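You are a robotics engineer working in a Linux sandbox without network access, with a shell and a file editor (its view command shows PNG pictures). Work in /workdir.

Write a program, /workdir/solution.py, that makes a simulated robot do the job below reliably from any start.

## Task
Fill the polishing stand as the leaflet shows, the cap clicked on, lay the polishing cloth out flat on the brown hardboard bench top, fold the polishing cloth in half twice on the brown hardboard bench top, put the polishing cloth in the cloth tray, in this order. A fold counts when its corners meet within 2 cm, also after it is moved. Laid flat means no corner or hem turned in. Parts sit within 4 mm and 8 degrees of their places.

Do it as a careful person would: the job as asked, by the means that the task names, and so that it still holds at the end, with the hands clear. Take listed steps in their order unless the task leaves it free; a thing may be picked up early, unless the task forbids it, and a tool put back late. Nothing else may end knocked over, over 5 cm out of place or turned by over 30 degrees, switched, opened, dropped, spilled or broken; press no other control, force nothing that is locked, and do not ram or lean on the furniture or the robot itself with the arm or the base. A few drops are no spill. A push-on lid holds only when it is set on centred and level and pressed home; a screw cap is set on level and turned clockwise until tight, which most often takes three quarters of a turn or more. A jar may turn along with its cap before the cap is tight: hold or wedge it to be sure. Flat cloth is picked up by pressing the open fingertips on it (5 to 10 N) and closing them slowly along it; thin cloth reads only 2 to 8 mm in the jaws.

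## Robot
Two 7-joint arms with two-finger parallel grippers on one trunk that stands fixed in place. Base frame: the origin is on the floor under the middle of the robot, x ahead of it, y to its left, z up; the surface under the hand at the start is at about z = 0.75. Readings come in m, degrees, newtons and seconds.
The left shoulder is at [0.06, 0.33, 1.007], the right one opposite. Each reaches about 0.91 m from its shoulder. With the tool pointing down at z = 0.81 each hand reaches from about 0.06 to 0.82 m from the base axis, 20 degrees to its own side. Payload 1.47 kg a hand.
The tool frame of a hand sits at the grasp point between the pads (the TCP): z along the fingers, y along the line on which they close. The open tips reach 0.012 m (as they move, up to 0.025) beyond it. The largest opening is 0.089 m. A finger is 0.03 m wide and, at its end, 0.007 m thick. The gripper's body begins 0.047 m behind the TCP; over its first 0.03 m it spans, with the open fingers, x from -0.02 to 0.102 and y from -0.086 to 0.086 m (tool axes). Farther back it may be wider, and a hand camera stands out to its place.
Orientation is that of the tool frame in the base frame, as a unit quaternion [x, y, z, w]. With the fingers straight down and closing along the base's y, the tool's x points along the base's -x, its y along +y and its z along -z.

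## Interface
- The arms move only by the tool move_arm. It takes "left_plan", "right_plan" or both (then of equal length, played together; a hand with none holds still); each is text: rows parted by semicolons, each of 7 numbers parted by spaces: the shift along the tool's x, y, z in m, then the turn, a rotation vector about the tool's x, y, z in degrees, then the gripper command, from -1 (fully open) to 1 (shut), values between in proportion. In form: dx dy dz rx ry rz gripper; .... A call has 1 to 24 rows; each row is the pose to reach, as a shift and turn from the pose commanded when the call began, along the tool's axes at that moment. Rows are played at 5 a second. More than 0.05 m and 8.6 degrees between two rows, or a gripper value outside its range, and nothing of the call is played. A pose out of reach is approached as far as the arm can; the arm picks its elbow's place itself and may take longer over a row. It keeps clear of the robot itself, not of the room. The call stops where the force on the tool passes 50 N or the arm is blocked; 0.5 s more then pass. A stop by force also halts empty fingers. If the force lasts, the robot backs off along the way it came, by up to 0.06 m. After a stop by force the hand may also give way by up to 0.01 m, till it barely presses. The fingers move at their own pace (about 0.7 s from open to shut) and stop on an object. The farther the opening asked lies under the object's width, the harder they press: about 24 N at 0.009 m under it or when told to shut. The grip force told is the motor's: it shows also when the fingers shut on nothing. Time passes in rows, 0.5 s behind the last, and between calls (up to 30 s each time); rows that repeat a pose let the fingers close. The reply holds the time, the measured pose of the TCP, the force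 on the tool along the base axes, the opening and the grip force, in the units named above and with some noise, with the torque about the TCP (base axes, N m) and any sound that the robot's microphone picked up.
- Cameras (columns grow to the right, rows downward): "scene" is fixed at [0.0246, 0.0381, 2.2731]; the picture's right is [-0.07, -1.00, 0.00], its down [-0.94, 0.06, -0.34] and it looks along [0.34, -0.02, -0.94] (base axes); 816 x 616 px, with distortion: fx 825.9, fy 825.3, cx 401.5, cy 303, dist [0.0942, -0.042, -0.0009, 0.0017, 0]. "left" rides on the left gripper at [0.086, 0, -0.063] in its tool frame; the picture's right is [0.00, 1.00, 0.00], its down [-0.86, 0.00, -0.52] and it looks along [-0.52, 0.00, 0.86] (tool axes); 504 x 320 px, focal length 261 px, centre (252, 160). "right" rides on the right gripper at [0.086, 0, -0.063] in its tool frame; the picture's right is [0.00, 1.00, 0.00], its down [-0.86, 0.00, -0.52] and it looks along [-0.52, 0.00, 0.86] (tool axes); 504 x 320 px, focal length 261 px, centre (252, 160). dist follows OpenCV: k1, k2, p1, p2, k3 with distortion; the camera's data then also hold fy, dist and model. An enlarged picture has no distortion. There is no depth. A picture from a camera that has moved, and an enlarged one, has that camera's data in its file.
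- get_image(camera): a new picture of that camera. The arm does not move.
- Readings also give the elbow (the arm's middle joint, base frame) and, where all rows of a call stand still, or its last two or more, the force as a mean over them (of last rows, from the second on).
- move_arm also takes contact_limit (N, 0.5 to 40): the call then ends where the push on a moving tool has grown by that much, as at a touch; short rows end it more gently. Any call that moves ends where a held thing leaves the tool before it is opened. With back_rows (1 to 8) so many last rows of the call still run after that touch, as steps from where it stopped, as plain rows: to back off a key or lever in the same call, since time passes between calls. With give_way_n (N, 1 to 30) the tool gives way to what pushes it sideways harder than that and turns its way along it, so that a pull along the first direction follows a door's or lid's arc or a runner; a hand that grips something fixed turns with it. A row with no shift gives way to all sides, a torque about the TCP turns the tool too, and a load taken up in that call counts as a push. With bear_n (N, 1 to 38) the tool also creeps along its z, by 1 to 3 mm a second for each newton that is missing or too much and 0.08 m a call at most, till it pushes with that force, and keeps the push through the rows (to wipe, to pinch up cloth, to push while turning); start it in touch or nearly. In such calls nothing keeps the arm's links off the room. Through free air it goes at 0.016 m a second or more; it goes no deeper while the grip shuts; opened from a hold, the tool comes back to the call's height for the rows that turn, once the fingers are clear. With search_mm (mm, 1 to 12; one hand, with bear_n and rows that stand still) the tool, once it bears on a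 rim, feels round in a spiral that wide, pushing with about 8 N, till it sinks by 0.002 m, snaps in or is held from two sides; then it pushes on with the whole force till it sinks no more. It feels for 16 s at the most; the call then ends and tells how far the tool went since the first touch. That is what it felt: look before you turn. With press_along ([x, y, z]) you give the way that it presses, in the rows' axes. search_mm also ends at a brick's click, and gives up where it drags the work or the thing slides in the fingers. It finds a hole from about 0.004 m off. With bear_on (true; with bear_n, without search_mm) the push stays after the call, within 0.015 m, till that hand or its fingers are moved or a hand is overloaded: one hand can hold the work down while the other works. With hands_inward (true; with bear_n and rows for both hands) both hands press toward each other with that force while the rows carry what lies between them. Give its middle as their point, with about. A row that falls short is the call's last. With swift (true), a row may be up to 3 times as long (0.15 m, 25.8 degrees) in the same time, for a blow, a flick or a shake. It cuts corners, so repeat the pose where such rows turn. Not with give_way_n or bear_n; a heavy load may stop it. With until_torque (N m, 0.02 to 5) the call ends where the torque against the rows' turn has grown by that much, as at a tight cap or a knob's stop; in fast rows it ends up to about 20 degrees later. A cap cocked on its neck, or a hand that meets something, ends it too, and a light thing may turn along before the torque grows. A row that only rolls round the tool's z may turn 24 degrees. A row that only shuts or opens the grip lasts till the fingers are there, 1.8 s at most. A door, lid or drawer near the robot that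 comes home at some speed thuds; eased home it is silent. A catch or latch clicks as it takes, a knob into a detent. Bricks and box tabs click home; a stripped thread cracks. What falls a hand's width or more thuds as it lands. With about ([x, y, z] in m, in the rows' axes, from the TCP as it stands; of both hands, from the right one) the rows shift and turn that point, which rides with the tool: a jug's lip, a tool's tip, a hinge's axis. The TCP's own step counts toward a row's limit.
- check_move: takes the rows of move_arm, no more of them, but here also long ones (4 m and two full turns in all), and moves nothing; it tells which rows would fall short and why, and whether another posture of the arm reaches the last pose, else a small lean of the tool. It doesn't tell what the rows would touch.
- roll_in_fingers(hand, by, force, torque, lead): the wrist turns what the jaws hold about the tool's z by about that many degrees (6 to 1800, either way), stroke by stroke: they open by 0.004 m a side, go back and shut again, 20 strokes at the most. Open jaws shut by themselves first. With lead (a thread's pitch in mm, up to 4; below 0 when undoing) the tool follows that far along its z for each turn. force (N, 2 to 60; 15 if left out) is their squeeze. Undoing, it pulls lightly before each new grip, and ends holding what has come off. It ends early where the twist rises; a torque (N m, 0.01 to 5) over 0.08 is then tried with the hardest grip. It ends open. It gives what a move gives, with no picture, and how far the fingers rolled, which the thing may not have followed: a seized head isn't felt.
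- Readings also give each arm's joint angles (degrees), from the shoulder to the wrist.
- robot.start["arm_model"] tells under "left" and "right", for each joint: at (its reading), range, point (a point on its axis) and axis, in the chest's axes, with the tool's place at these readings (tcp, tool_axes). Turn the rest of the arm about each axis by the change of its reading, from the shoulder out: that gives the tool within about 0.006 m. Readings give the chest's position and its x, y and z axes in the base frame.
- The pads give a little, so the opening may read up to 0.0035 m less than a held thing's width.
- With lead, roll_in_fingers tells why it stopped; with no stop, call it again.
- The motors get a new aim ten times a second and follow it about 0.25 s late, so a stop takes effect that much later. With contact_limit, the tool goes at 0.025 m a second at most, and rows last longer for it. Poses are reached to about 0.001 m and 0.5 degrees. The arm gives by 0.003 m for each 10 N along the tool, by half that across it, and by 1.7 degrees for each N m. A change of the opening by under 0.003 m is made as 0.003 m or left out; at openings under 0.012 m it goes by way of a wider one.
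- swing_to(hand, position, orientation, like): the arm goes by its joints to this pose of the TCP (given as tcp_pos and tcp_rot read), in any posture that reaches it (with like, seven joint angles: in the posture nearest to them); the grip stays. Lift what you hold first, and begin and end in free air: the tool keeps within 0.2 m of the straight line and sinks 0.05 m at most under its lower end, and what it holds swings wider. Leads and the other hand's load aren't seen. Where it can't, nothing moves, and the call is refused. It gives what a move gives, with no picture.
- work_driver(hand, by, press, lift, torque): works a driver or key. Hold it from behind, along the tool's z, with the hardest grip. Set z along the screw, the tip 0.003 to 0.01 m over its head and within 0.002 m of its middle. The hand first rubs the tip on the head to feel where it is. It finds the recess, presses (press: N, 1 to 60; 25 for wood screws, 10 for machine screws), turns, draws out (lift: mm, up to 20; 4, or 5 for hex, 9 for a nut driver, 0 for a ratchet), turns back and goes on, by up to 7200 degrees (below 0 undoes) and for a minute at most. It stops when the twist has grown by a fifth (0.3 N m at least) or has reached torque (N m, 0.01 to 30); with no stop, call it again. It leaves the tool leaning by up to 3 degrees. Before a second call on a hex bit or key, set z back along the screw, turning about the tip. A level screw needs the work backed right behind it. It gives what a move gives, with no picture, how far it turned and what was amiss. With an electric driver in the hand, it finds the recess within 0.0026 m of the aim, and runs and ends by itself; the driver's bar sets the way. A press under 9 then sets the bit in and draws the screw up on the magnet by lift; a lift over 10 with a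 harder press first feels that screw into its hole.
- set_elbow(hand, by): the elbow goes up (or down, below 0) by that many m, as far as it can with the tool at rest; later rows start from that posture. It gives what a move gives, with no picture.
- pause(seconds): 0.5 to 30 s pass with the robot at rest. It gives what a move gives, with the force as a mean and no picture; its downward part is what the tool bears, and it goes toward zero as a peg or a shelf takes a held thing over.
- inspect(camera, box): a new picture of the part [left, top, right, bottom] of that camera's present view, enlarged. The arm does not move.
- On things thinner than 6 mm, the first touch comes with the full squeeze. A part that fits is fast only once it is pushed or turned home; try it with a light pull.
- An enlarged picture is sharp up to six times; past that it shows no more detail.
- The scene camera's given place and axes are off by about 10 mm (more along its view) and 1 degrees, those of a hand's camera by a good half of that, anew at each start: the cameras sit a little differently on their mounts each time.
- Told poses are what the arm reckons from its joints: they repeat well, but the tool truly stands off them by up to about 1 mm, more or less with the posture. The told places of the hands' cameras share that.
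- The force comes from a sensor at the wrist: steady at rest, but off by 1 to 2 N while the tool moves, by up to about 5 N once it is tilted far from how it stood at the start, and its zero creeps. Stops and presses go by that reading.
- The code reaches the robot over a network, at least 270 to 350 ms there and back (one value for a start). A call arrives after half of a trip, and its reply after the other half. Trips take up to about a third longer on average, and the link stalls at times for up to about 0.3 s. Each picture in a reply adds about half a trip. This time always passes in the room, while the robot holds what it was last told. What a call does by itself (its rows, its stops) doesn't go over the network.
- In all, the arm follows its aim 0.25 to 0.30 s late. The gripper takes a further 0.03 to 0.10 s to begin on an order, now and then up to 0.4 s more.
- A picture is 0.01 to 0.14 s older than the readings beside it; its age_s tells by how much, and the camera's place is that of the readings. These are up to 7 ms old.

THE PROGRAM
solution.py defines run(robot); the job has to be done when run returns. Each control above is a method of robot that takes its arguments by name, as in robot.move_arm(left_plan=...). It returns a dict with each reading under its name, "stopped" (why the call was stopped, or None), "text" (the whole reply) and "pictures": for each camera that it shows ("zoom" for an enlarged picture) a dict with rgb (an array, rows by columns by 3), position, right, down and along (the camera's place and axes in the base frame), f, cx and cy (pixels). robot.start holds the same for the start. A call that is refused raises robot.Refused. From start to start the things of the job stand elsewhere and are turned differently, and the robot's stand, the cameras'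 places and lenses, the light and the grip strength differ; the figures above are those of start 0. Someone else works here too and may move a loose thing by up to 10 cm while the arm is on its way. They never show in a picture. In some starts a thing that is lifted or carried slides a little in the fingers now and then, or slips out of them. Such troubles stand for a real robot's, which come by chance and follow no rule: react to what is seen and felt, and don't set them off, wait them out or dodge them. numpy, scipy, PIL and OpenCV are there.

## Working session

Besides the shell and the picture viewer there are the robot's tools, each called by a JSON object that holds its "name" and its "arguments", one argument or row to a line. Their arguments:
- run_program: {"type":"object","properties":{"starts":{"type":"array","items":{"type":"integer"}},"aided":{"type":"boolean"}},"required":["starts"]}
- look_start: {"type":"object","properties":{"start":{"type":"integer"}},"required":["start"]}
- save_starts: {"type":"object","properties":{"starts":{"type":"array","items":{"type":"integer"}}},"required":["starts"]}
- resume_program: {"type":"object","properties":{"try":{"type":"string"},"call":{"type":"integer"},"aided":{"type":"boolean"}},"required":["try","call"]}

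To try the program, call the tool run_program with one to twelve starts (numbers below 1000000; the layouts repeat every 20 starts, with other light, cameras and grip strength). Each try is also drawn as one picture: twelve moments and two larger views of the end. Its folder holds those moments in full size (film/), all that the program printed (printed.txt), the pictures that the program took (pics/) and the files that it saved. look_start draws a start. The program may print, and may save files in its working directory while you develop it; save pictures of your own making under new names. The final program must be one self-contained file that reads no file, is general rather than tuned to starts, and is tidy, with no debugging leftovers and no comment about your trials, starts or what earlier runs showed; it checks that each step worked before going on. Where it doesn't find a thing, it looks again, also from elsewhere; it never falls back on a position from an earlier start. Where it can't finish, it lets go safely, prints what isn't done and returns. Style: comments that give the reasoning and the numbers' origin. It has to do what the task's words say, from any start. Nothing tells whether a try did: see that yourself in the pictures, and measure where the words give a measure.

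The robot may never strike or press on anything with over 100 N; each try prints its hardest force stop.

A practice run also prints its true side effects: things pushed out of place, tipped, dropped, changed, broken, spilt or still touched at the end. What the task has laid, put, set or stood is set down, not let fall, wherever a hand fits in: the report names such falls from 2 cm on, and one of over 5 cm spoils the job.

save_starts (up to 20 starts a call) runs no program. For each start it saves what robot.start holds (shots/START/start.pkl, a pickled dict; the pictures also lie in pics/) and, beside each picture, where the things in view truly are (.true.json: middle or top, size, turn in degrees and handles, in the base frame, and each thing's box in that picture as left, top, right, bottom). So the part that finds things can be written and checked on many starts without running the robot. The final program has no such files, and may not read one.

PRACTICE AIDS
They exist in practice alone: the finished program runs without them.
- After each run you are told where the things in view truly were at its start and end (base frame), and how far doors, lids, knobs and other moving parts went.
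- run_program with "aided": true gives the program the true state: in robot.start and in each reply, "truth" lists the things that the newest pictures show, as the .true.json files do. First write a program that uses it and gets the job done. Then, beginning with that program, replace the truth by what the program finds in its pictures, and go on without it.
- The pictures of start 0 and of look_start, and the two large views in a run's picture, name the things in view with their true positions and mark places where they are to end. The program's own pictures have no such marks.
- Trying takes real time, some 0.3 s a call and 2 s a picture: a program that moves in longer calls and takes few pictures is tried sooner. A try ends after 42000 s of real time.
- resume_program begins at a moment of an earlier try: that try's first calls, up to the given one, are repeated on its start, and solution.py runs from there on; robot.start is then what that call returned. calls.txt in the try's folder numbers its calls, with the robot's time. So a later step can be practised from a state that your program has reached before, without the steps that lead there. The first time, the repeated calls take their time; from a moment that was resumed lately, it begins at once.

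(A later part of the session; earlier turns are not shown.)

{"name": "run_program", "arguments": {
  "starts": [100,101,103,104,105,106,107,108,109,110,111,112],
  "aided": true
}}

```text
start 100: the program ran to its end; ended at 1140 s after 489 calls; force stops 0; side effects: none; picture: runs/061_start100/film.png
truly, at the start (base frame, m): compound bar middle [0.443, 0.532, 0.78], turned 78.0 degrees; compound bar middle [0.61, 0.577, 0.78], turned 37.0 degrees; compound bar middle [0.295, 0.249, 0.78], turned -43.0 degrees; compound bar middle [0.41, 0.584, 0.78], turned -8.0 degrees; felt wheel middle [0.456, 0.146, 0.76], turned 99.0 degrees; felt wheel middle [0.425, 0.282, 0.76], turned 175.0 degrees; felt wheel middle [0.496, 0.576, 0.76], turned 18.0 degrees; felt wheel middle [0.351, 0.187, 0.76], turned -30.0 degrees; alloy polish middle [0.394, 0.403, 0.795], turned 81.0 degrees; polish cap middle [0.323, 0.332, 0.758], turned -37.0 degrees; polishing cloth middle [0.49, 0.036, 0.77], its own corners [[0.58, 0.094, 0.751], [0.581, -0.023, 0.751], [0.522, -0.059, 0.751], [0.341, 0.056, 0.751]], 32% lying open; brown hardboard bench top top [0.65, 0.01, 0.75], turned -90.0 degrees; polish tray top [0.58, -0.373, 0.754], turned -126.0 degrees; polishing stand middle [0.585, 0.345, 0.769], turned -90.0 degrees; cloth tray middle [0.58, -0.373, 0.765], turned -126.0 degrees
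truly, at the end (base frame, m): compound bar middle [0.624, 0.436, 0.788], turned 87.0 degrees; compound bar middle [0.623, 0.395, 0.788], turned 88.0 degrees; compound bar middle [0.622, 0.353, 0.788], turned 88.0 degrees; compound bar middle [0.619, 0.31, 0.788], turned -93.0 degrees; felt wheel middle [0.551, 0.268, 0.768], turned -144.0 degrees; felt wheel middle [0.555, 0.376, 0.768], turned 180.0 degrees; felt wheel middle [0.558, 0.429, 0.768], turned 4.0 degrees; felt wheel middle [0.553, 0.321, 0.768], turned 31.0 degrees; alloy polish middle [0.615, 0.26, 0.803], turned 121.0 degrees; polish cap middle [0.615, 0.26, 0.844], turned -47.0 degrees; polishing cloth middle [0.57, -0.372, 0.759], its own corners [[0.55, -0.263, 0.756], [0.545, -0.278, 0.76], [0.54, -0.285, 0.761], [0.547, -0.262, 0.755]], 27% lying open; brown hardboard bench top top [0.65, 0.01, 0.75], turned -90.0 degrees; polish tray top [0.58, -0.373, 0.754], turned -126.0 degrees; cloth tray middle [0.58, -0.373, 0.765], turned -126.0 degrees; polishing stand middle [0.588, 0.348, 0.769], turned -92.0 degrees

start 101: the program ran to its end; ended at 2099 s after 914 calls; force stops 0; side effects: none; picture: runs/061_start101/film.png
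truly, at the start (base frame, m): compound bar middle [0.376, 0.166, 0.78], turned -146.0 degrees; compound bar middle [0.352, 0.261, 0.78], turned -15.0 degrees; compound bar middle [0.415, 0.364, 0.78], turned 7.0 degrees; compound bar middle [0.334, 0.339, 0.78], turned -82.0 degrees; felt wheel middle [0.334, 0.4, 0.76], turned 29.0 degrees; felt wheel middle [0.576, 0.568, 0.76], turned -122.0 degrees; felt wheel middle [0.481, 0.323, 0.76], turned -30.0 degrees; felt wheel middle [0.473, 0.439, 0.76], turned 69.0 degrees; alloy polish middle [0.477, 0.153, 0.795], turned 115.0 degrees; polish cap middle [0.325, 0.131, 0.758], turned 166.0 degrees; polishing cloth middle [0.536, 0.006, 0.769], its own corners [[0.611, 0.093, 0.751], [0.608, -0.05, 0.751], [0.563, -0.114, 0.751], [0.379, 0.035, 0.751]], 36% lying open; brown hardboard bench top top [0.65, 0.01, 0.75], turned -90.0 degrees; polish tray top [0.428, -0.293, 0.754], turned -99.0 degrees; polishing stand middle [0.585, 0.345, 0.769], turned -90.0 degrees; leaflet middle [0.845, 0.301, 0.883], turned -96.0 degrees; cloth tray middle [0.428, -0.293, 0.765], turned -99.0 degrees
truly, at the end (base frame, m): compound bar middle [0.632, 0.435, 0.788], turned 174.0 degrees; compound bar middle [0.627, 0.393, 0.788], turned 84.0 degrees; compound bar middle [0.622, 0.35, 0.788], turned 84.0 degrees; compound bar middle [0.618, 0.31, 0.788], turned 174.0 degrees; felt wheel middle [0.546, 0.272, 0.768], turned -89.0 degrees; felt wheel middle [0.565, 0.433, 0.768], turned -134.0 degrees; felt wheel middle [0.553, 0.326, 0.768], turned 12.0 degrees; felt wheel middle [0.559, 0.38, 0.768], turned 45.0 degrees; alloy polish middle [0.609, 0.26, 0.803], turned 58.0 degrees; polish cap middle [0.609, 0.26, 0.844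], turned -100.0 degrees; polishing cloth middle [0.413, -0.297, 0.763], its own corners [[0.493, -0.238, 0.772], [0.475, -0.239, 0.777], [0.513, -0.241, 0.755], [0.505, -0.252, 0.757]], 25% lying open; brown hardboard bench top top [0.65, 0.01, 0.75], turned -90.0 degrees; polish tray top [0.422, -0.308, 0.754], turned -102.0 degrees; cloth tray middle [0.422, -0.308, 0.765], turned -102.0 degrees; polishing stand middle [0.59, 0.349, 0.769], turned -97.0 degrees

start 103: the program ran to its end; ended at 1853 s after 803 calls; force stops 0; side effects: none; picture: runs/061_start103/film.png
truly, at the start (base frame, m): compound bar middle [0.377, 0.318, 0.78], turned 40.0 degrees; compound bar middle [0.371, 0.194, 0.78], turned -43.0 degrees; compound bar middle [0.505, 0.622, 0.78], turned 14.0 degrees; compound bar middle [0.426, 0.42, 0.78], turned 31.0 degrees; felt wheel middle [0.303, 0.637, 0.76], turned 72.0 degrees; felt wheel middle [0.313, 0.381, 0.76], turned 169.0 degrees; felt wheel middle [0.434, 0.57, 0.76], turned 46.0 degrees; felt wheel middle [0.439, 0.231, 0.76], turned 81.0 degrees; alloy polish middle [0.341, 0.562, 0.795], turned -25.0 degrees; polish cap middle [0.402, 0.478, 0.758], turned -77.0 degrees; polishing cloth middle [0.417, 0.137, 0.771], its own corners [[0.5, 0.193, 0.751], [0.469, 0.068, 0.751], [0.414, 0.043, 0.751], [0.296, 0.131, 0.764]], 25% lying open; brown hardboard bench top top [0.6, 0.11, 0.75], turned -90.0 degrees; polish tray top [0.542, -0.213, 0.754], turned -96.0 degrees; polishing stand middle [0.535, 0.445, 0.769], turned -90.0 degrees; cloth tray middle [0.542, -0.213, 0.765], turned -96.0 degrees; leaflet middle [0.741, 0.493, 0.883], turned -94.0 degrees
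truly, at the end (base frame, m): compound bar middle [0.566, 0.529, 0.788], turned 90.0 degrees; compound bar middle [0.567, 0.487, 0.788], turned 90.0 degrees; compound bar middle [0.567, 0.446, 0.788], turned 90.0 degrees; compound bar middle [0.567, 0.403, 0.788], turned 91.0 degrees; felt wheel middle [0.501, 0.358, 0.768], turned 45.0 degrees; felt wheel middle [0.5, 0.519, 0.768], turned -174.0 degrees; felt wheel middle [0.5, 0.465, 0.768], turned 16.0 degrees; felt wheel middle [0.501, 0.411, 0.768], turned 118.0 degrees; alloy polish middle [0.566, 0.354, 0.803], turned 0.0 degrees; polish cap middle [0.566, 0.354, 0.844], turned -76.0 degrees; polishing cloth middle [0.374, 0.063, 0.757], its own corners [[0.243, 0.225, 0.761], [0.256, -0.026, 0.758], [0.484, -0.063, 0.78], [0.497, 0.137, 0.751]], 60% lying open; brown hardboard bench top top [0.6, 0.11, 0.75], turned -90.0 degrees; polishing stand middle [0.534, 0.439, 0.769], turned -90.0 degrees; cloth tray middle [0.542, -0.213, 0.765], turned -96.0 degrees; leaflet middle [0.741, 0.493, 0.883], turned -94.0 degrees

start 104: the program ran to its end; ended at 699 s after 321 calls; force stops 0; side effects: none; picture: runs/061_start104/film.png
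truly, at the start (base frame, m): compound bar middle [0.535, 0.431, 0.78], turned 11.0 degrees; compound bar middle [0.511, 0.178, 0.78], turned 107.0 degrees; compound bar middle [0.482, 0.462, 0.78], turned 161.0 degrees; compound bar middle [0.546, 0.593, 0.78], turned 132.0 degrees; felt wheel middle [0.382, 0.403, 0.76], turned -179.0 degrees; felt wheel middle [0.622, 0.232, 0.76], turned 112.0 degrees; felt wheel middle [0.452, 0.255, 0.76], turned -80.0 degrees; felt wheel middle [0.378, 0.173, 0.76], turned 38.0 degrees; alloy polish middle [0.353, 0.624, 0.795], turned -27.0 degrees; polish cap middle [0.43, 0.508, 0.758], turned 141.0 degrees; polishing cloth middle [0.555, 0.032, 0.765], its own corners [[0.668, 0.053, 0.751], [0.664, -0.047, 0.751], [0.544, -0.092, 0.756], [0.413, 0.08, 0.751]], 38% lying open; brown hardboard bench top top [0.7, 0.06, 0.75], turned -90.0 degrees; polish tray top [0.619, -0.285, 0.754], turned -111.0 degrees; polishing stand middle [0.635, 0.395, 0.769], turned -90.0 degrees; cloth tray middle [0.619, -0.285, 0.765], turned -111.0 degrees
truly, at the end (base frame, m): compound bar middle [0.663, 0.488, 0.788], turned 0.0 degrees; compound bar middle [0.663, 0.446, 0.788], turned -90.0 degrees; compound bar middle [0.663, 0.404, 0.788], turned -90.0 degrees; compound bar middle [0.663, 0.362, 0.788], turned -180.0 degrees; felt wheel middle [0.597, 0.371, 0.768], turned -147.0 degrees; felt wheel middle [0.597, 0.317, 0.768], turned 165.0 degrees; felt wheel middle [0.597, 0.479, 0.768], turned -54.0 degrees; felt wheel middle [0.597, 0.424, 0.768], turned 32.0 degrees; alloy polish middle [0.662, 0.312, 0.803], turned -127.0 degrees; polish cap middle [0.662, 0.312, 0.844], turned 117.0 degrees; polishing cloth middle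 [0.604, -0.283, 0.759], its own corners [[0.555, -0.204, 0.763], [0.554, -0.181, 0.755], [0.559, -0.182, 0.757], [0.554, -0.199, 0.758]], 27% lying open; brown hardboard bench top top [0.7, 0.06, 0.75], turned -90.0 degrees; polish tray top [0.619, -0.285, 0.754], turned -111.0 degrees; polishing stand middle [0.632, 0.397, 0.769], turned -90.0 degrees; cloth tray middle [0.619, -0.285, 0.765], turned -111.0 degrees

start 105: the program ran to its end; ended at 897 s after 402 calls; force stops 0; side effects: none; picture: runs/061_start105/film.png
truly, at the start (base frame, m): compound bar middle [0.476, 0.135, 0.78], turned -154.0 degrees; compound bar middle [0.464, 0.548, 0.78], turned 51.0 degrees; compound bar middle [0.582, 0.198, 0.78], turned 176.0 degrees; compound bar middle [0.34, 0.375, 0.78], turned 147.0 degrees; felt wheel middle [0.39, 0.219, 0.76], turned 108.0 degrees; felt wheel middle [0.314, 0.454, 0.76], turned 84.0 degrees; felt wheel middle [0.458, 0.311, 0.76], turned 75.0 degrees; felt wheel middle [0.385, 0.154, 0.76], turned -176.0 degrees; alloy polish middle [0.416, 0.419, 0.795], turned 104.0 degrees; polish cap middle [0.488, 0.396, 0.758], turned 169.0 degrees; polishing cloth middle [0.559, -0.01, 0.77], its own corners [[0.633, 0.065, 0.751], [0.632, -0.064, 0.751], [0.575, -0.136, 0.769], [0.405, 0.049, 0.751]], 38% lying open; brown hardboard bench top top [0.65, 0.01, 0.75], turned -90.0 degrees; polish tray top [0.486, -0.284, 0.754], turned -73.0 degrees; polishing stand middle [0.585, 0.345, 0.769], turned -90.0 degrees; cloth tray middle [0.486, -0.284, 0.765], turned -73.0 degrees; leaflet middle [0.806, 0.186, 0.883], turned -94.0 degrees
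truly, at the end (base frame, m): compound bar middle [0.619, 0.436, 0.788], turned -91.0 degrees; compound bar middle [0.619, 0.393, 0.788], turned 89.0 degrees; compound bar middle [0.617, 0.352, 0.788], turned -91.0 degrees; compound bar middle [0.618, 0.309, 0.788], turned 89.0 degrees; felt wheel middle [0.552, 0.374, 0.768], turned 128.0 degrees; felt wheel middle [0.55, 0.265, 0.768], turned 96.0 degrees; felt wheel middle [0.551, 0.32, 0.768], turned -61.0 degrees; felt wheel middle [0.552, 0.427, 0.768], turned 157.0 degrees; alloy polish middle [0.615, 0.26, 0.803], turned 35.0 degrees; polish cap middle [0.615, 0.26, 0.844], turned 171.0 degrees; polishing cloth middle [0.444, -0.292, 0.761], its own corners [[0.474, -0.199, 0.76], [0.465, -0.193, 0.763], [0.463, -0.196, 0.763], [0.482, -0.191, 0.763]], 26% lying open; brown hardboard bench top top [0.65, 0.01, 0.75], turned -90.0 degrees; polish tray top [0.462, -0.299, 0.754], turned -66.0 degrees; cloth tray middle [0.462, -0.299, 0.765], turned -66.0 degrees; polishing stand middle [0.585, 0.346, 0.769], turned -91.0 degrees

start 106: the program ran to its end; ended at 1860 s after 808 calls; force stops 0; side effects: none; picture: runs/061_start106/film.png
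truly, at the start (base frame, m): compound bar middle [0.348, 0.623, 0.78], turned -122.0 degrees; compound bar middle [0.427, 0.589, 0.78], turned 112.0 degrees; compound bar middle [0.408, 0.483, 0.78], turned 10.0 degrees; compound bar middle [0.413, 0.437, 0.78], turned 6.0 degrees; felt wheel middle [0.525, 0.611, 0.76], turned -13.0 degrees; felt wheel middle [0.499, 0.687, 0.76], turned 5.0 degrees; felt wheel middle [0.485, 0.492, 0.76], turned -177.0 degrees; felt wheel middle [0.451, 0.374, 0.76], turned -154.0 degrees; alloy polish middle [0.36, 0.356, 0.795], turned 46.0 degrees; polish cap middle [0.655, 0.755, 0.758], turned 175.0 degrees; polishing cloth middle [0.516, 0.191, 0.768], its own corners [[0.612, 0.216, 0.756], [0.615, 0.12, 0.751], [0.533, 0.084, 0.751], [0.367, 0.232, 0.751]], 34% lying open; brown hardboard bench top top [0.7, 0.21, 0.75], turned -90.0 degrees; polish tray top [0.621, -0.076, 0.754], turned -86.0 degrees; cloth tray middle [0.621, -0.076, 0.765], turned -86.0 degrees; polishing stand middle [0.635, 0.545, 0.769], turned -90.0 degrees
truly, at the end (base frame, m): compound bar middle [0.668, 0.633, 0.788], turned -180.0 degrees; compound bar middle [0.667, 0.591, 0.788], turned -180.0 degrees; compound bar middle [0.667, 0.549, 0.788], turned 0.0 degrees; compound bar middle [0.667, 0.507, 0.788], turned 90.0 degrees; felt wheel middle [0.602, 0.462, 0.768], turned -5.0 degrees; felt wheel middle [0.601, 0.624, 0.768], turned -9.0 degrees; felt wheel middle [0.601, 0.515, 0.768], turned -149.0 degrees; felt wheel middle [0.602, 0.57, 0.768], turned -158.0 degrees; alloy polish middle [0.666, 0.458, 0.803], turned 98.0 degrees; polish cap middle [0.666, 0.458, 0.844], turned 129.0 degrees; polishing cloth middle [0.624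, -0.074, 0.765], its own corners [[0.562, 0.011, 0.76], [0.652, -0.149, 0.791], [0.541, 0.019, 0.757], [0.562, 0.019, 0.757]], 25% lying open; brown hardboard bench top top [0.7, 0.21, 0.75], turned -90.0 degrees; polish tray top [0.621, -0.076, 0.754], turned -86.0 degrees; polishing stand middle [0.635, 0.543, 0.769], turned -90.0 degrees

start 107: the program ran to its end; ended at 2231 s after 961 calls; force stops 0; side effects: none; picture: runs/061_start107/film.png
truly, at the start (base frame, m): compound bar middle [0.485, 0.385, 0.78], turned -56.0 degrees; compound bar middle [0.446, 0.717, 0.78], turned -19.0 degrees; compound bar middle [0.314, 0.28, 0.78], turned 150.0 degrees; compound bar middle [0.436, 0.546, 0.78], turned -9.0 degrees; felt wheel middle [0.314, 0.473, 0.76], turned 2.0 degrees; felt wheel middle [0.284, 0.585, 0.76], turned -15.0 degrees; felt wheel middle [0.307, 0.703, 0.76], turned -1.0 degrees; felt wheel middle [0.537, 0.319, 0.76], turned -156.0 degrees; alloy polish middle [0.368, 0.538, 0.795], turned -138.0 degrees; polish cap middle [0.404, 0.625, 0.758], turned 141.0 degrees; polishing cloth middle [0.467, 0.185, 0.768], its own corners [[0.57, 0.223, 0.757], [0.56, 0.111, 0.751], [0.467, 0.08, 0.751], [0.322, 0.223, 0.751]], 32% lying open; brown hardboard bench top top [0.6, 0.21, 0.75], turned -90.0 degrees; polish tray top [0.414, -0.181, 0.754], turned -70.0 degrees; cloth tray middle [0.414, -0.181, 0.765], turned -70.0 degrees
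truly, at the end (base frame, m): compound bar middle [0.567, 0.63, 0.788], turned -96.0 degrees; compound bar middle [0.563, 0.589, 0.788], turned -6.0 degrees; polishing cloth middle [0.396, 0.148, 0.753], its own corners [[0.548, 0.222, 0.758], [0.265, 0.212, 0.753], [0.235, 0.216, 0.751], [0.539, 0.227, 0.751]], 49% lying open; brown hardboard bench top top [0.6, 0.21, 0.75], turned -90.0 degrees; polish tray top [0.414, -0.181, 0.754], turned -70.0 degrees; polishing stand middle [0.525, 0.543, 0.769], turned -96.0 degrees; cloth tray middle [0.414, -0.181, 0.765], turned -70.0 degrees; leaflet middle [0.735, 0.508, 0.883], turned -89.0 degrees

start 108: the program ran to its end; ended at 2114 s after 921 calls; force stops 3, the hardest at 60 N; side effects: none; picture: runs/061_start108/film.png
truly, at the start (base frame, m): compound bar middle [0.407, 0.577, 0.78], turned -81.0 degrees; compound bar middle [0.487, 0.552, 0.78], turned 59.0 degrees; compound bar middle [0.435, 0.62, 0.78], turned 92.0 degrees; compound bar middle [0.397, 0.401, 0.78], turned -20.0 degrees; felt wheel middle [0.393, 0.299, 0.76], turned -91.0 degrees; felt wheel middle [0.611, 0.309, 0.76], turned 108.0 degrees; felt wheel middle [0.53, 0.635, 0.76], turned -146.0 degrees; felt wheel middle [0.496, 0.415, 0.76], turned 5.0 degrees; alloy polish middle [0.52, 0.774, 0.795], turned 166.0 degrees; polish cap middle [0.497, 0.486, 0.758], turned -84.0 degrees; polishing cloth middle [0.531, 0.241, 0.773], its own corners [[0.626, 0.276, 0.751], [0.586, 0.175, 0.751], [0.517, 0.133, 0.751], [0.406, 0.276, 0.751]], 29% lying open; brown hardboard bench top top [0.7, 0.21, 0.75], turned -90.0 degrees; polish tray top [0.46, -0.071, 0.754], turned -92.0 degrees; cloth tray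 middle [0.46, -0.071, 0.765], turned -92.0 degrees; polishing stand middle [0.635, 0.545, 0.769], turned -90.0 degrees
truly, at the end (base frame, m): compound bar middle [0.668, 0.632, 0.788], turned -92.0 degrees; compound bar middle [0.666, 0.592, 0.788], turned 88.0 degrees; compound bar middle [0.665, 0.549, 0.788], turned 178.0 degrees; compound bar middle [0.663, 0.506, 0.788], turned 88.0 degrees; felt wheel middle [0.6, 0.573, 0.768], turned -176.0 degrees; felt wheel middle [0.595, 0.463, 0.768], turned 120.0 degrees; felt wheel middle [0.597, 0.519, 0.768], turned -144.0 degrees; felt wheel middle [0.601, 0.627, 0.768], turned 11.0 degrees; alloy polish middle [0.66, 0.457, 0.803], turned -177.0 degrees; polish cap middle [0.66, 0.457, 0.844], turned -96.0 degrees; polishing cloth middle [0.632, 0.205, 0.759], its own corners [[0.578, 0.34, 0.751], [0.526, 0.297, 0.76], [0.668, 0.048, 0.763], [0.628, 0.07, 0.767]], 34% lying open; brown hardboard bench top top [0.7, 0.21, 0.75], turned -90.0 degrees; polish tray top [0.46, -0.071, 0.754], turned -92.0 degrees; polishing stand middle [0.633, 0.544, 0.769], turned -92.0 degrees

start 109: the program ran to its end; ended at 1756 s after 708 calls; force stops 0; side effects: none; picture: runs/061_start109/film.png
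truly, at the start (base frame, m): compound bar middle [0.46, 0.356, 0.78], turned -104.0 degrees; compound bar middle [0.46, 0.477, 0.78], turned -99.0 degrees; compound bar middle [0.506, 0.641, 0.78], turned -2.0 degrees; compound bar middle [0.496, 0.572, 0.78], turned -88.0 degrees; felt wheel middle [0.31, 0.32, 0.76], turned 52.0 degrees; felt wheel middle [0.36, 0.219, 0.76], turned 109.0 degrees; felt wheel middle [0.413, 0.553, 0.76], turned 13.0 degrees; felt wheel middle [0.418, 0.653, 0.76], turned 35.0 degrees; alloy polish middle [0.36, 0.406, 0.795], turned -174.0 degrees; polish cap middle [0.621, 0.308, 0.758], turned -57.0 degrees; polishing cloth middle [0.459, 0.151, 0.768], its own corners [[0.523, 0.228, 0.751], [0.534, 0.099, 0.751], [0.503, 0.04, 0.756], [0.3, 0.167, 0.751]], 38% lying open; brown hardboard bench top top [0.65, 0.16, 0.75], turned -90.0 degrees; polish tray top [0.474, -0.081, 0.754], turned -88.0 degrees; cloth tray middle [0.474, -0.081, 0.765], turned -88.0 degrees; polishing stand middle [0.585, 0.495, 0.769], turned -90.0 degrees
truly, at the end (base frame, m): compound bar middle [0.62, 0.582, 0.788], turned -90.0 degrees; compound bar middle [0.62, 0.54, 0.788], turned 0.0 degrees; compound bar middle [0.618, 0.498, 0.788], turned 89.0 degrees; compound bar middle [0.62, 0.455, 0.788], turned 0.0 degrees; felt wheel middle [0.553, 0.412, 0.768], turned 89.0 degrees; felt wheel middle [0.553, 0.518, 0.768], turned 74.0 degrees; felt wheel middle [0.553, 0.465, 0.768], turned 31.0 degrees; felt wheel middle [0.553, 0.573, 0.768], turned 29.0 degrees; alloy polish middle [0.617, 0.407, 0.803], turned -118.0 degrees; polish cap middle [0.617, 0.407, 0.844], turned 45.0 degrees; polishing cloth middle [0.492, 0.203, 0.752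], its own corners [[0.333, 0.361, 0.751], [0.361, 0.072, 0.777], [0.652, 0.051, 0.751], [0.642, 0.358, 0.753]], 99% lying open; brown hardboard bench top top [0.65, 0.16, 0.75], turned -90.0 degrees; polish tray top [0.474, -0.087, 0.754], turned -86.0 degrees; polishing stand middle [0.587, 0.492, 0.769], turned -90.0 degrees

start 110: the program ran to its end; ended at 1701 s after 714 calls; force stops 0; side effects: none; picture: runs/061_start110/film.png
truly, at the start (base frame, m): compound bar middle [0.548, 0.548, 0.78], turned -116.0 degrees; compound bar middle [0.422, 0.277, 0.78], turned -166.0 degrees; compound bar middle [0.479, 0.435, 0.78], turned 55.0 degrees; compound bar middle [0.529, 0.225, 0.78], turned -168.0 degrees; felt wheel middle [0.456, 0.081, 0.76], turned 175.0 degrees; felt wheel middle [0.431, 0.192, 0.76], turned -12.0 degrees; felt wheel middle [0.398, 0.381, 0.76], turned 90.0 degrees; felt wheel middle [0.486, 0.367, 0.76], turned -25.0 degrees; alloy polish middle [0.533, 0.119, 0.795], turned 154.0 degrees; polish cap middle [0.496, 0.584, 0.758], turned -37.0 degrees; polishing cloth middle [0.531, -0.022, 0.768], its own corners [[0.604, 0.062, 0.751], [0.607, -0.072, 0.751], [0.571, -0.126, 0.751], [0.371, -0.007, 0.751]], 36% lying open; brown hardboard bench top top [0.7, 0.01, 0.75], turned -90.0 degrees; polish tray top [0.639, -0.374, 0.754], turned -101.0 degrees; polishing stand middle [0.635, 0.345, 0.769], turned -90.0 degrees; leaflet middle [0.851, 0.321, 0.883], turned -88.0 degrees; cloth tray middle [0.639, -0.374, 0.765], turned -101.0 degrees
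truly, at the end (base frame, m): compound bar middle [0.667, 0.436, 0.788], turned 180.0 degrees; compound bar middle [0.667, 0.393, 0.788], turned -90.0 degrees; compound bar middle [0.667, 0.352, 0.788], turned 90.0 degrees; compound bar middle [0.666, 0.31, 0.788], turned 90.0 degrees; felt wheel middle [0.599, 0.319, 0.768], turned -127.0 degrees; felt wheel middle [0.6, 0.428, 0.768], turned 0.0 degrees; felt wheel middle [0.6, 0.374, 0.768], turned 87.0 degrees; felt wheel middle [0.599, 0.266, 0.768], turned -120.0 degrees; alloy polish middle [0.662, 0.261, 0.803], turned -119.0 degrees; polish cap middle [0.662, 0.261, 0.844], turned -79.0 degrees; polishing cloth middle [0.642, -0.374, 0.763], its own corners [[0.606, -0.285, 0.765], [0.582, -0.286, 0.77], [0.579, -0.275, 0.755], [0.592, -0.313, 0.761]], 25% lying open; brown hardboard bench top top [0.7, 0.01, 0.75], turned -90.0 degrees; polish tray top [0.639, -0.374, 0.754], turned -101.0 degrees; cloth tray middle [0.639, -0.374, 0.765], turned -101.0 degrees; polishing stand middle [0.634, 0.347, 0.769], turned -91.0 degrees

start 111: the program ran to its end; ended at 1882 s after 838 calls; force stops 0; side effects: none; picture: runs/061_start111/film.png
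truly, at the start (base frame, m): compound bar middle [0.473, 0.491, 0.78], turned -85.0 degrees; compound bar middle [0.423, 0.314, 0.78], turned -127.0 degrees; compound bar middle [0.491, 0.552, 0.78], turned 77.0 degrees; compound bar middle [0.547, 0.11, 0.78], turned 89.0 degrees; felt wheel middle [0.472, 0.388, 0.76], turned 21.0 degrees; felt wheel middle [0.398, 0.23, 0.76], turned 30.0 degrees; felt wheel middle [0.501, 0.322, 0.76], turned 135.0 degrees; felt wheel middle [0.42, 0.446, 0.76], turned 78.0 degrees; alloy polish middle [0.496, 0.256, 0.795], turned -126.0 degrees; polish cap middle [0.558, 0.498, 0.758], turned -88.0 degrees; polishing cloth middle [0.62, -0.005, 0.769], its own corners [[0.706, 0.045, 0.751], [0.702, -0.069, 0.751], [0.629, -0.136, 0.757], [0.482, -0.007, 0.751]], 30% lying open; polish tray top [0.563, -0.327, 0.754], turned -82.0 degrees; cloth tray middle [0.563, -0.327, 0.765], turned -82.0 degrees; polishing stand middle [0.635, 0.345, 0.769], turned -90.0 degrees
truly, at the end (base frame, m): compound bar middle [0.676, 0.438, 0.788], turned -92.0 degrees; compound bar middle [0.675, 0.396, 0.788], turned -92.0 degrees; compound bar middle [0.672, 0.353, 0.788], turned 178.0 degrees; compound bar middle [0.671, 0.313, 0.788], turned 88.0 degrees; felt wheel middle [0.607, 0.377, 0.768], turned 10.0 degrees; felt wheel middle [0.609, 0.432, 0.768], turned 82.0 degrees; felt wheel middle [0.603, 0.27, 0.768], turned 43.0 degrees; felt wheel middle [0.605, 0.324, 0.768], turned -82.0 degrees; alloy polish middle [0.666, 0.263, 0.803], turned 178.0 degrees; polish cap middle [0.666, 0.263, 0.844], turned -114.0 degrees; polishing cloth middle [0.602, 0.011, 0.752], its own corners [[0.668, 0.151, 0.753], [0.692, -0.134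, 0.773], [0.45, -0.139, 0.751], [0.462, 0.173, 0.759]], 85% lying open; brown hardboard bench top top [0.7, 0.01, 0.75], turned -90.0 degrees; polish tray top [0.563, -0.327, 0.754], turned -82.0 degrees; cloth tray middle [0.563, -0.327, 0.765], turned -82.0 degrees; polishing stand middle [0.64, 0.349, 0.769], turned -92.0 degrees

start 112: the program ran to its end; ended at 779 s after 358 calls; force stops 0; side effects: none; picture: runs/061_start112/film.png
truly, at the start (base frame, m): compound bar middle [0.347, 0.571, 0.78], turned -26.0 degrees; compound bar middle [0.557, 0.21, 0.78], turned 146.0 degrees; compound bar middle [0.43, 0.653, 0.78], turned 96.0 degrees; compound bar middle [0.45, 0.315, 0.78], turned -106.0 degrees; felt wheel middle [0.394, 0.27, 0.76], turned -135.0 degrees; felt wheel middle [0.292, 0.574, 0.76], turned -66.0 degrees; felt wheel middle [0.539, 0.631, 0.76], turned 145.0 degrees; felt wheel middle [0.337, 0.423, 0.76], turned -63.0 degrees; alloy polish middle [0.452, 0.498, 0.795], turned -24.0 degrees; polish cap middle [0.324, 0.229, 0.758], turned 74.0 degrees; polishing cloth middle [0.477, 0.126, 0.769], its own corners [[0.566, 0.188, 0.763], [0.559, 0.083, 0.751], [0.518, 0.031, 0.751], [0.308, 0.136, 0.753]], 32% lying open; brown hardboard bench top top [0.65, 0.11, 0.75], turned -90.0 degrees; polish tray top [0.52, -0.229, 0.754], turned -94.0 degrees; cloth tray middle [0.52, -0.229, 0.765], turned -94.0 degrees
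truly, at the end (base frame, m): compound bar middle [0.623, 0.534, 0.788], turned -92.0 degrees; compound bar middle [0.621, 0.491, 0.788], turned -92.0 degrees; compound bar middle [0.62, 0.449, 0.788], turned 179.0 degrees; compound bar middle [0.619, 0.408, 0.788], turned -2.0 degrees; felt wheel middle [0.553, 0.418, 0.768], turned -88.0 degrees; felt wheel middle [0.551, 0.365, 0.768], turned 163.0 degrees; felt wheel middle [0.553, 0.473, 0.768], turned 109.0 degrees; felt wheel middle [0.556, 0.526, 0.768], turned -76.0 degrees; alloy polish middle [0.615, 0.358, 0.803], turned 18.0 degrees; polish cap middle [0.615, 0.358, 0.844], turned 63.0 degrees; polishing cloth middle [0.516, -0.218, 0.761], its own corners [[0.472, -0.126, 0.758], [0.467, -0.126, 0.758], [0.457, -0.143, 0.767], [0.464, -0.139, 0.77]], 26% lying open; brown hardboard bench top top [0.65, 0.11, 0.75], turned -90.0 degrees; polish tray top [0.52, -0.229, 0.754], turned -94.0 degrees; polishing stand middle [0.587, 0.445, 0.769], turned -92.0 degrees; cloth tray middle [0.52, -0.229, 0.765], turned -94.0 degrees
```

```bash
cd /workdir; for s in 100 101 103 104 105 106; do echo "=== $s"; sed -n '/FILLED/,$p' runs/061_start$s/log.txt | grep -E "FILLED|^LOOK|GAPS|DONE|Error|Late|Trouble|^end|stow|tent|tow ends|no way" | sed -E 's/ n=[0-9]+//; s/whole True //; s/flaws.*//; s/diag [0-9 ]+//; s/half|quarter//g' | awk '/^LOOK/{printf "\n%s",$0;next}{printf " |%s",$0}' | cut -c6-175; done
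```

```text
=== 100
LED t=758 r=19
heap t=797 r=19 area 0.209 sides 157 114 199 110 box 266 116 wav 48 flat False 
spread t=837 r=23 area 0.384 sides 129 229 224 216 box 229 273 wav 61 flat False 
spread t=881 r=25 area 0.816 sides 229 316 310 256 box 310 318 wav 22 flat False 
spread t=918 r=27 area 1.020 sides 317 310 312 312 box 320 318 wav 5 flat True 
fold t=949 r=28 area 0.513 sides 311 157 322 159 box 161 323 wav 4 flat False  |  GAPS fold  True  False [  2.   9. 305. 306. 307. 308.]
swivel t=979 r=29 area 0.515 sides 319 158 313 159 box 321 161 wav 4 flat False  |  GAPS swivel  True  False [  3.  10. 305. 307. 308. 310.]
fold t=1019 r=31 area 0.497 sides 318 157 293 159 box 317 161 wav 7 flat False  |  GAPS fold  True  False [  2.   4. 287. 288. 289. 290.]
fold t=1050 r=32 area 0.262 sides 160 157 156 160 box 164 162 wav 3 flat False  |  GAPS fold  False  True [ 2. 13. 15. 16. 29. 31.]
swivel t=1084 r=33 area 0.264 sides 162 159 158 161 box 163 165 wav 4 flat False  |  GAPS swivel  False  True [ 2. 13. 13. 15. 26. 28.] |  stow spin 0 pitch 0 turn 6 |   
stow t=1133 r=35 area 0.259 sides 162 157 153 162 box 166 163 wav 9 flat False  |  GAPS stow  False  True [ 3.  9. 16. 17. 25. 25.] |DONE |end 4 1140.3 cpu 78 real 35
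=== 101
LED t=1469 r=34
heap t=1501 r=34 area 0.187 sides 174 99 195 71 box 233 111 wav 39 flat False  |  no way to spread
swivel t=1519 r=35 area 0.188 sides 174 108 188 71 box 232 112 wav 44 flat False  |  GAPS swivel  False  False [ 24.  52.  54. 166. 186. 207.] |  no way to spread
swivel t=1538 r=35 area 0.187 sides 189 97 190 76 box 233 110 wav 38 flat False  |  GAPS swivel  False  False [ 24.  52.  54. 166. 186. 207.] |  no way to spread
swivel t=1555 r=35 area 0.188 sides 174 107 190 75 box 233 111 wav 44 flat False  |  GAPS swivel  False  False [ 24.  52.  54. 166. 186. 207.] |  no way to spread
swivel t=1572 r=36 area 0.189 sides 174 106 191 76 box 233 112 wav 44 flat False  |  GAPS swivel  False  False [ 24.  52.  54. 166. 186. 207.] |  no way to spread
swivel t=1589 r=36 area 0.187 sides 171 108 187 72 box 233 112 wav 45 flat False  |  GAPS swivel  False  False [ 24.  52.  54. 166. 186. 207.] |  no way to spread
swivel t=1605 r=36 area 0.187 sides 170 109 190 74 box 232 111 wav 46 flat False  |  GAPS swivel  False  False [ 23.  53.  54. 166. 185. 207.] |  no way to spread
swivel t=1624 r=37 area 0.188 sides 175 102 189 71 box 232 112 wav 44 flat False  |  GAPS swivel  False  False [ 23.  53.  54. 166. 185. 207.]
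gather t=1665 r=39 area 0.261 sides 158 144 112 164 box 196 170 wav 31 flat False  |  no way to spread
swivel t=1692 r=40 area 0.297 sides 153 145 161 162 box 210 178 wav 29 flat False  |  GAPS swivel  False  False [ 69.  74.  86.  92.  93. 149.]
spread t=1733 r=43 area 0.232 sides 189 202 215 76 box 204 230 wav 36 flat False 
spread t=1790 r=47 area 0.395 sides 91 244 278 202 box 228 280 wav 24 flat False 
spread t=1839 r=50 area 0.472 sides 161 258 302 188 box 305 228 wav 27 flat False 
spread t=1882 r=53 area 0.713 sides 256 317 255 260 box 271 316 wav 33 flat False 
spread t=1918 r=54 area 1.019 sides 313 306 319 314 box 320 320 wav 6 flat True 
fold t=1946 r=56 area 0.500 sides 314 150 297 158 box 163 320 wav 8 flat False  |  GAPS fold  True  False [  9.  16. 293. 298. 298. 303.]
swivel t=1974 r=57 area 0.508 sides 319 152 305 158 box 321 161 wav 5 flat False  |  GAPS swivel  True  False [ 10.  15. 294. 300. 301. 307.]
fold t=2010 r=58 area 0.259 sides 158 164 148 159 box 162 166 wav 9 flat False  |  GAPS fold  False  True [10. 11. 14. 16. 20. 22.]
swivel t=2041 r=60 area 0.260 sides 159 155 166 144 box 162 167 wav 12 flat False  |  GAPS swivel  False  True [13. 14. 15. 21. 22. 25.] |  stow spin 180 pitch 0 turn -36
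stow t=2092 r=63 area 0.244 sides 138 162 171 146 box 170 165 wav 11 flat False  |  GAPS stow  False  True [14. 19. 24. 26. 38. 44.] |DONE |end 4 2099.1 cpu 150 real 63
=== 103
LED t=613 r=15
heap t=646 r=16 area 0.214 sides 171 100 146 146 box 219 138 wav 24 flat False  |  no way to spread
swivel t=670 r=17 area 0.228 sides 172 104 133 163 box 226 146 wav 29 flat False  |  GAPS swivel  False  False [ 23.  63.  69.  99. 159. 169.] |  no way to spread
swivel t=694 r=18 area 0.231 sides 174 112 126 156 box 224 144 wav 35 flat False  |  GAPS swivel  False  False [ 24.  62.  68. 103. 159. 170.] |  no way to spread
swivel t=719 r=19 area 0.243 sides 152 120 137 153 box 148 219 wav 28 flat False  |  GAPS swivel  False  False [ 24.  61.  69. 105. 160. 173.] |  no way to spread
swivel t=755 r=20 area 0.241 sides 133 161 167 116 box 152 221 wav 30 flat False  |  GAPS swivel  False  False [ 24.  51.  60. 114. 159. 173.]
spread t=794 r=22 area 0.388 sides 278 164 133 216 box 193 314 wav 62 flat False 
spread t=834 r=24 area 0.459 sides 303 134 158 319 box 252 324 wav 62 flat False 
spread t=874 r=26 area 0.788 sides 297 276 273 276 box 282 305 wav 11 flat False 
spread t=912 r=28 area 1.026 sides 312 314 318 318 box 320 321 wav 4 flat True 
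fold t=942 r=29 area 0.517 sides 323 157 317 161 box 163 323 wav 4 flat False  |  GAPS fold  True  False [ 10.  17. 297. 303. 308. 313.]
swivel t=969 r=30 area 0.517 sides 329 157 315 155 box 328 161 wav 6 flat False  |  GAPS swivel  True  False [ 10.  17. 296. 301. 306. 311.] |  no way to fold
again t=974 r=30 area 0.517 sides 319 158 308 158 box 329 161 wav 6 flat False  |  no way to fold
again t=978 r=30 area 0.516 sides 326 155 315 156 box 327 160 wav 5 flat False  |  no way to fold
again t=982 r=30 area 0.516 sides 326 157 316 156 box 328 160 wav 5 flat False  |  no way to fold
again t=987 r=30 area 0.517 sides 325 157 318 157 box 328 161 wav 5 flat False 
again t=990 r=30 area 0.516 sides 326 157 315 155 box 327 160 wav 7 flat False 
spread t=1030 r=32 area 0.568 sides 322 195 315 146 box 350 194 wav 33 flat False 
spread t=1053 r=33 area 0.567 sides 310 195 314 154 box 344 195 wav 27 flat False 
spread t=1091 r=35 area 0.458 sides 248 157 270 176 box 309 174 wav 33 flat False 
spread t=1125 r=36 area 0.659 sides 262 277 208 260 box 284 276 wav 16 flat False 
spread t=1192 r=39 area 0.237 sides 124 131 214 119 box 140 229 wav 29 flat False  |  no way to spread
swivel t=1219 r=40 area 0.268 sides 205 117 162 129 box 138 244 wav 37 flat False  |  GAPS swivel  False  False [ 29.  92.  95. 103. 192. 198.]
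spread t=1257 r=42 area 0.247 sides 195 141 172 105 box 147 218 wav 35 flat False 
spread t=1306 r=45 area 0.413 sides 233 140 222 181 box 194 269 wav 37 flat False 
spread t=1345 r=47 area 0.579 sides 234 277 196 299 box 333 238 wav 47 flat False 
spread t=1384 r=50 area 0.611 sides 282 274 236 188 box 275 288 wav 14 flat False 
spread t=1426 r=52 area 0.721 sides 279 270 301 220 box 318 270 wav 38 flat False 
spread t=1462 r=54 area 0.743 sides 277 276 258 258 box 283 279 wav 15 flat False 
spread t=1501 r=57 area 0.674 sides 257 277 247 229 box 281 266 wav 25 flat False 
spread t=1541 r=59 area 0.679 sides 252 279 239 258 box 280 258 wav 11 flat False 
spread t=1582 r=62 area 0.669 sides 241 270 266 225 box 276 264 wav 19 flat False 
spread t=1617 r=64 area 0.701 sides 276 279 258 225 box 279 285 wav 11 flat False 
spread t=1657 r=66 area 0.672 sides 244 279 244 262 box 314 270 wav 37 flat False 
spread t=1692 r=68 area 0.627 sides 227 262 266 214 box 278 268 wav 20 flat False 
gather t=1727 r=70 area 0.311 sides 210 132 238 109 box 290 158 wav 39 flat False 
spread t=1768 r=73 area 0.390 sides 328 67 198 282 box 245 289 wav 19 flat False 
spread t=1808 r=75 area 0.599 sides 202 267 289 198 box 295 255 wav 50 flat False  |    job.do_cloth(kits[0]); log('DONE') |    if time.time()-T0>60*Limit.minutes and not
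=== 104
LED t=409 r=10
heap t=441 r=10 area 0.356 sides 200 153 156 216 box 253 204 wav 81 flat False 
spread t=485 r=13 area 0.599 sides 236 277 210 227 box 242 275 wav 10 flat False 
spread t=522 r=15 area 1.026 sides 316 313 313 315 box 320 321 wav 4 flat True 
fold t=550 r=16 area 0.518 sides 313 159 322 159 box 161 323 wav 3 flat False  |  GAPS fold  True  False [  5.   9. 306. 309. 310. 313.]
swivel t=578 r=16 area 0.517 sides 313 156 314 161 box 322 162 wav 9 flat False  |  GAPS swivel  True  False [  5.   9. 306. 308. 310. 312.]
fold t=607 r=18 area 0.265 sides 163 159 156 159 box 164 165 wav 6 flat False  |  GAPS fold  False  True [ 4.  7. 13. 16. 17. 19.]
swivel t=641 r=19 area 0.267 sides 165 157 156 161 box 167 164 wav 7 flat False  |  GAPS swivel  False  True [ 4.  9. 13. 15. 18. 19.] |  stow spin 0 pitch 0 turn 16 |   
stow t=692 r=22 area 0.260 sides 162 155 157 162 box 165 163 wav 6 flat False  |  GAPS stow  False  True [ 5.  7. 18. 18. 23. 24.] |DONE |end 4 699.3 cpu 35 real 22
=== 105
LED t=466 r=14
heap t=497 r=14 area 0.363 sides 236 135 149 223 box 254 213 wav 61 flat False 
spread t=535 r=17 area 0.391 sides 221 177 206 143 box 167 347 wav 77 flat False 
spread t=569 r=19 area 0.547 sides 180 214 314 224 box 211 375 wav 52 flat False 
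spread t=611 r=21 area 0.857 sides 319 242 315 279 box 281 322 wav 9 flat False 
spread t=647 r=23 area 0.858 sides 315 246 318 298 box 298 322 wav 24 flat False 
spread t=689 r=24 area 1.006 sides 291 320 317 302 box 319 320 wav 13 flat False 
brush t=705 r=24 area 1.006 sides 310 317 318 296 box 318 320 wav 9 flat False 
pull t=719 r=25 area 1.016 sides 310 316 314 316 box 318 320 wav 4 flat True 
fold t=746 r=26 area 0.510 sides 313 156 323 156 box 160 324 wav 4 flat False  |  GAPS fold  True  False [  9.  13. 305. 310. 310. 315.]
swivel t=774 r=26 area 0.514 sides 324 159 300 156 box 328 162 wav 12 flat False  |  GAPS swivel  True  False [  8.  12. 304. 308. 309. 313.]
fold t=810 r=28 area 0.265 sides 163 164 131 155 box 167 169 wav 20 flat False  |  GAPS fold  False  True [ 9. 18. 19. 20. 26. 30.]
swivel t=844 r=29 area 0.271 sides 161 167 134 156 box 168 172 wav 24 flat False  |  GAPS swivel  False  True [ 9. 13. 16. 18. 21. 24.] |  stow spin 180 pitch 0 turn -13 
stow t=890 r=31 area 0.257 sides 156 162 142 168 box 169 161 wav 15 flat False  |  GAPS stow  False  True [ 4. 11. 12. 12. 17. 20.] |DONE |end 4 897.3 cpu 39 real 31
=== 106
LED t=473 r=12
heap t=506 r=12 area 0.242 sides 174 169 219 69 box 249 149 wav 39 flat False 
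spread t=547 r=15 area 0.540 sides 293 265 203 129 box 269 289 wav 21 flat False 
spread t=590 r=18 area 0.469 sides 186 134 237 287 box 234 303 wav 26 flat False 
spread t=631 r=21 area 0.446 sides 137 220 267 197 box 217 297 wav 52 flat False 
spread t=680 r=23 area 0.437 sides 319 262 189 143 box 236 327 wav 56 flat False 
spread t=722 r=26 area 0.725 sides 308 238 278 261 box 315 279 wav 49 flat False 
spread t=764 r=28 area 0.902 sides 263 274 310 265 box 322 310 wav 34 flat False 
spread t=810 r=30 area 0.949 sides 312 296 263 312 box 316 319 wav 34 flat False 
spread t=848 r=31 area 1.010 sides 313 307 301 318 box 320 321 wav 9 flat False 
spread t=896 r=33 area 1.023 sides 316 304 309 312 box 322 320 wav 8 flat False 
fold t=930 r=34 area 0.512 sides 309 154 324 153 box 162 324 wav 6 flat False  |  GAPS fold  True  False [ 10.  19. 304. 306. 309. 311.]
swivel t=959 r=35 area 0.510 sides 318 154 302 152 box 327 160 wav 9 flat False  |  GAPS swivel  True  False [  9.  20. 302. 305. 305. 307.]
fold t=1001 r=37 area 0.306 sides 132 200 154 169 box 200 177 wav 27 flat False  |  GAPS fold  False  False [ 23.  34.  38. 200. 227. 237.]
again t=1005 r=37 area 0.307 sides 200 155 165 134 box 200 176 wav 27 flat False 
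spread t=1053 r=39 area 0.722 sides 273 225 314 254 box 316 261 wav 34 flat False 
spread t=1102 r=41 area 0.809 sides 247 294 250 312 box 318 259 wav 18 flat False 
spread t=1146 r=44 area 0.833 sides 313 236 310 276 box 315 278 wav 8 flat False 
spread t=1189 r=46 area 0.805 sides 291 268 312 232 box 316 275 wav 15 flat False 
spread t=1231 r=48 area 0.849 sides 311 226 314 276 box 319 280 wav 14 flat False 
spread t=1273 r=50 area 0.840 sides 327 267 312 236 box 324 275 wav 11 flat False 
spread t=1318 r=52 area 0.834 sides 266 318 221 310 box 320 277 wav 21 flat False 
spread t=1359 r=54 area 0.812 sides 285 276 311 221 box 319 283 wav 17 flat False 
spread t=1399 r=56 area 0.988 sides 294 293 317 313 box 323 316 wav 23 flat False 
spread t=1442 r=59 area 0.900 sides 313 276 313 274 box 281 320 wav 4 flat False 
spread t=1480 r=61 area 0.875 sides 273 318 299 294 box 305 320 wav 42 flat False 
spread t=1524 r=63 area 0.821 sides 317 216 312 274 box 281 321 wav 24 flat False 
spread t=1565 r=65 area 0.833 sides 319 292 313 219 box 297 319 wav 11 flat False 
spread t=1603 r=67 area 1.017 sides 305 303 315 307 box 320 320 wav 11 flat False 
spread t=1653 r=70 area 0.973 sides 317 313 293 310 box 317 321 wav 15 flat False 
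pull t=1670 r=70 area 1.009 sides 316 311 312 315 box 321 320 wav 6 flat True 
fold t=1702 r=71 area 0.504 sides 314 158 307 159 box 163 322 wav 7 flat False  |  GAPS fold  True  False [  4.  19. 300. 302. 305. 307.]
swivel t=1733 r=72 area 0.505 sides 330 157 305 159 box 328 163 wav 7 flat False  |  GAPS swivel  True  False [  4.  19. 296. 299. 300. 303.] |  no way to fold
again t=1738 r=72 area 0.505 sides 316 158 306 157 box 328 162 wav 7 flat False 
fold t=1771 r=74 area 0.269 sides 158 163 158 151 box 175 159 wav 18 flat False  |  GAPS fold  False  True [ 11.  17.  17. 184. 185. 195.]
swivel t=1805 r=75 area 0.266 sides 157 158 159 154 box 161 173 wav 15 flat False  |  GAPS swivel  False  True [  9.  14.  17. 175. 175. 186.] |  stow spin 180 pitch 0 tu
```

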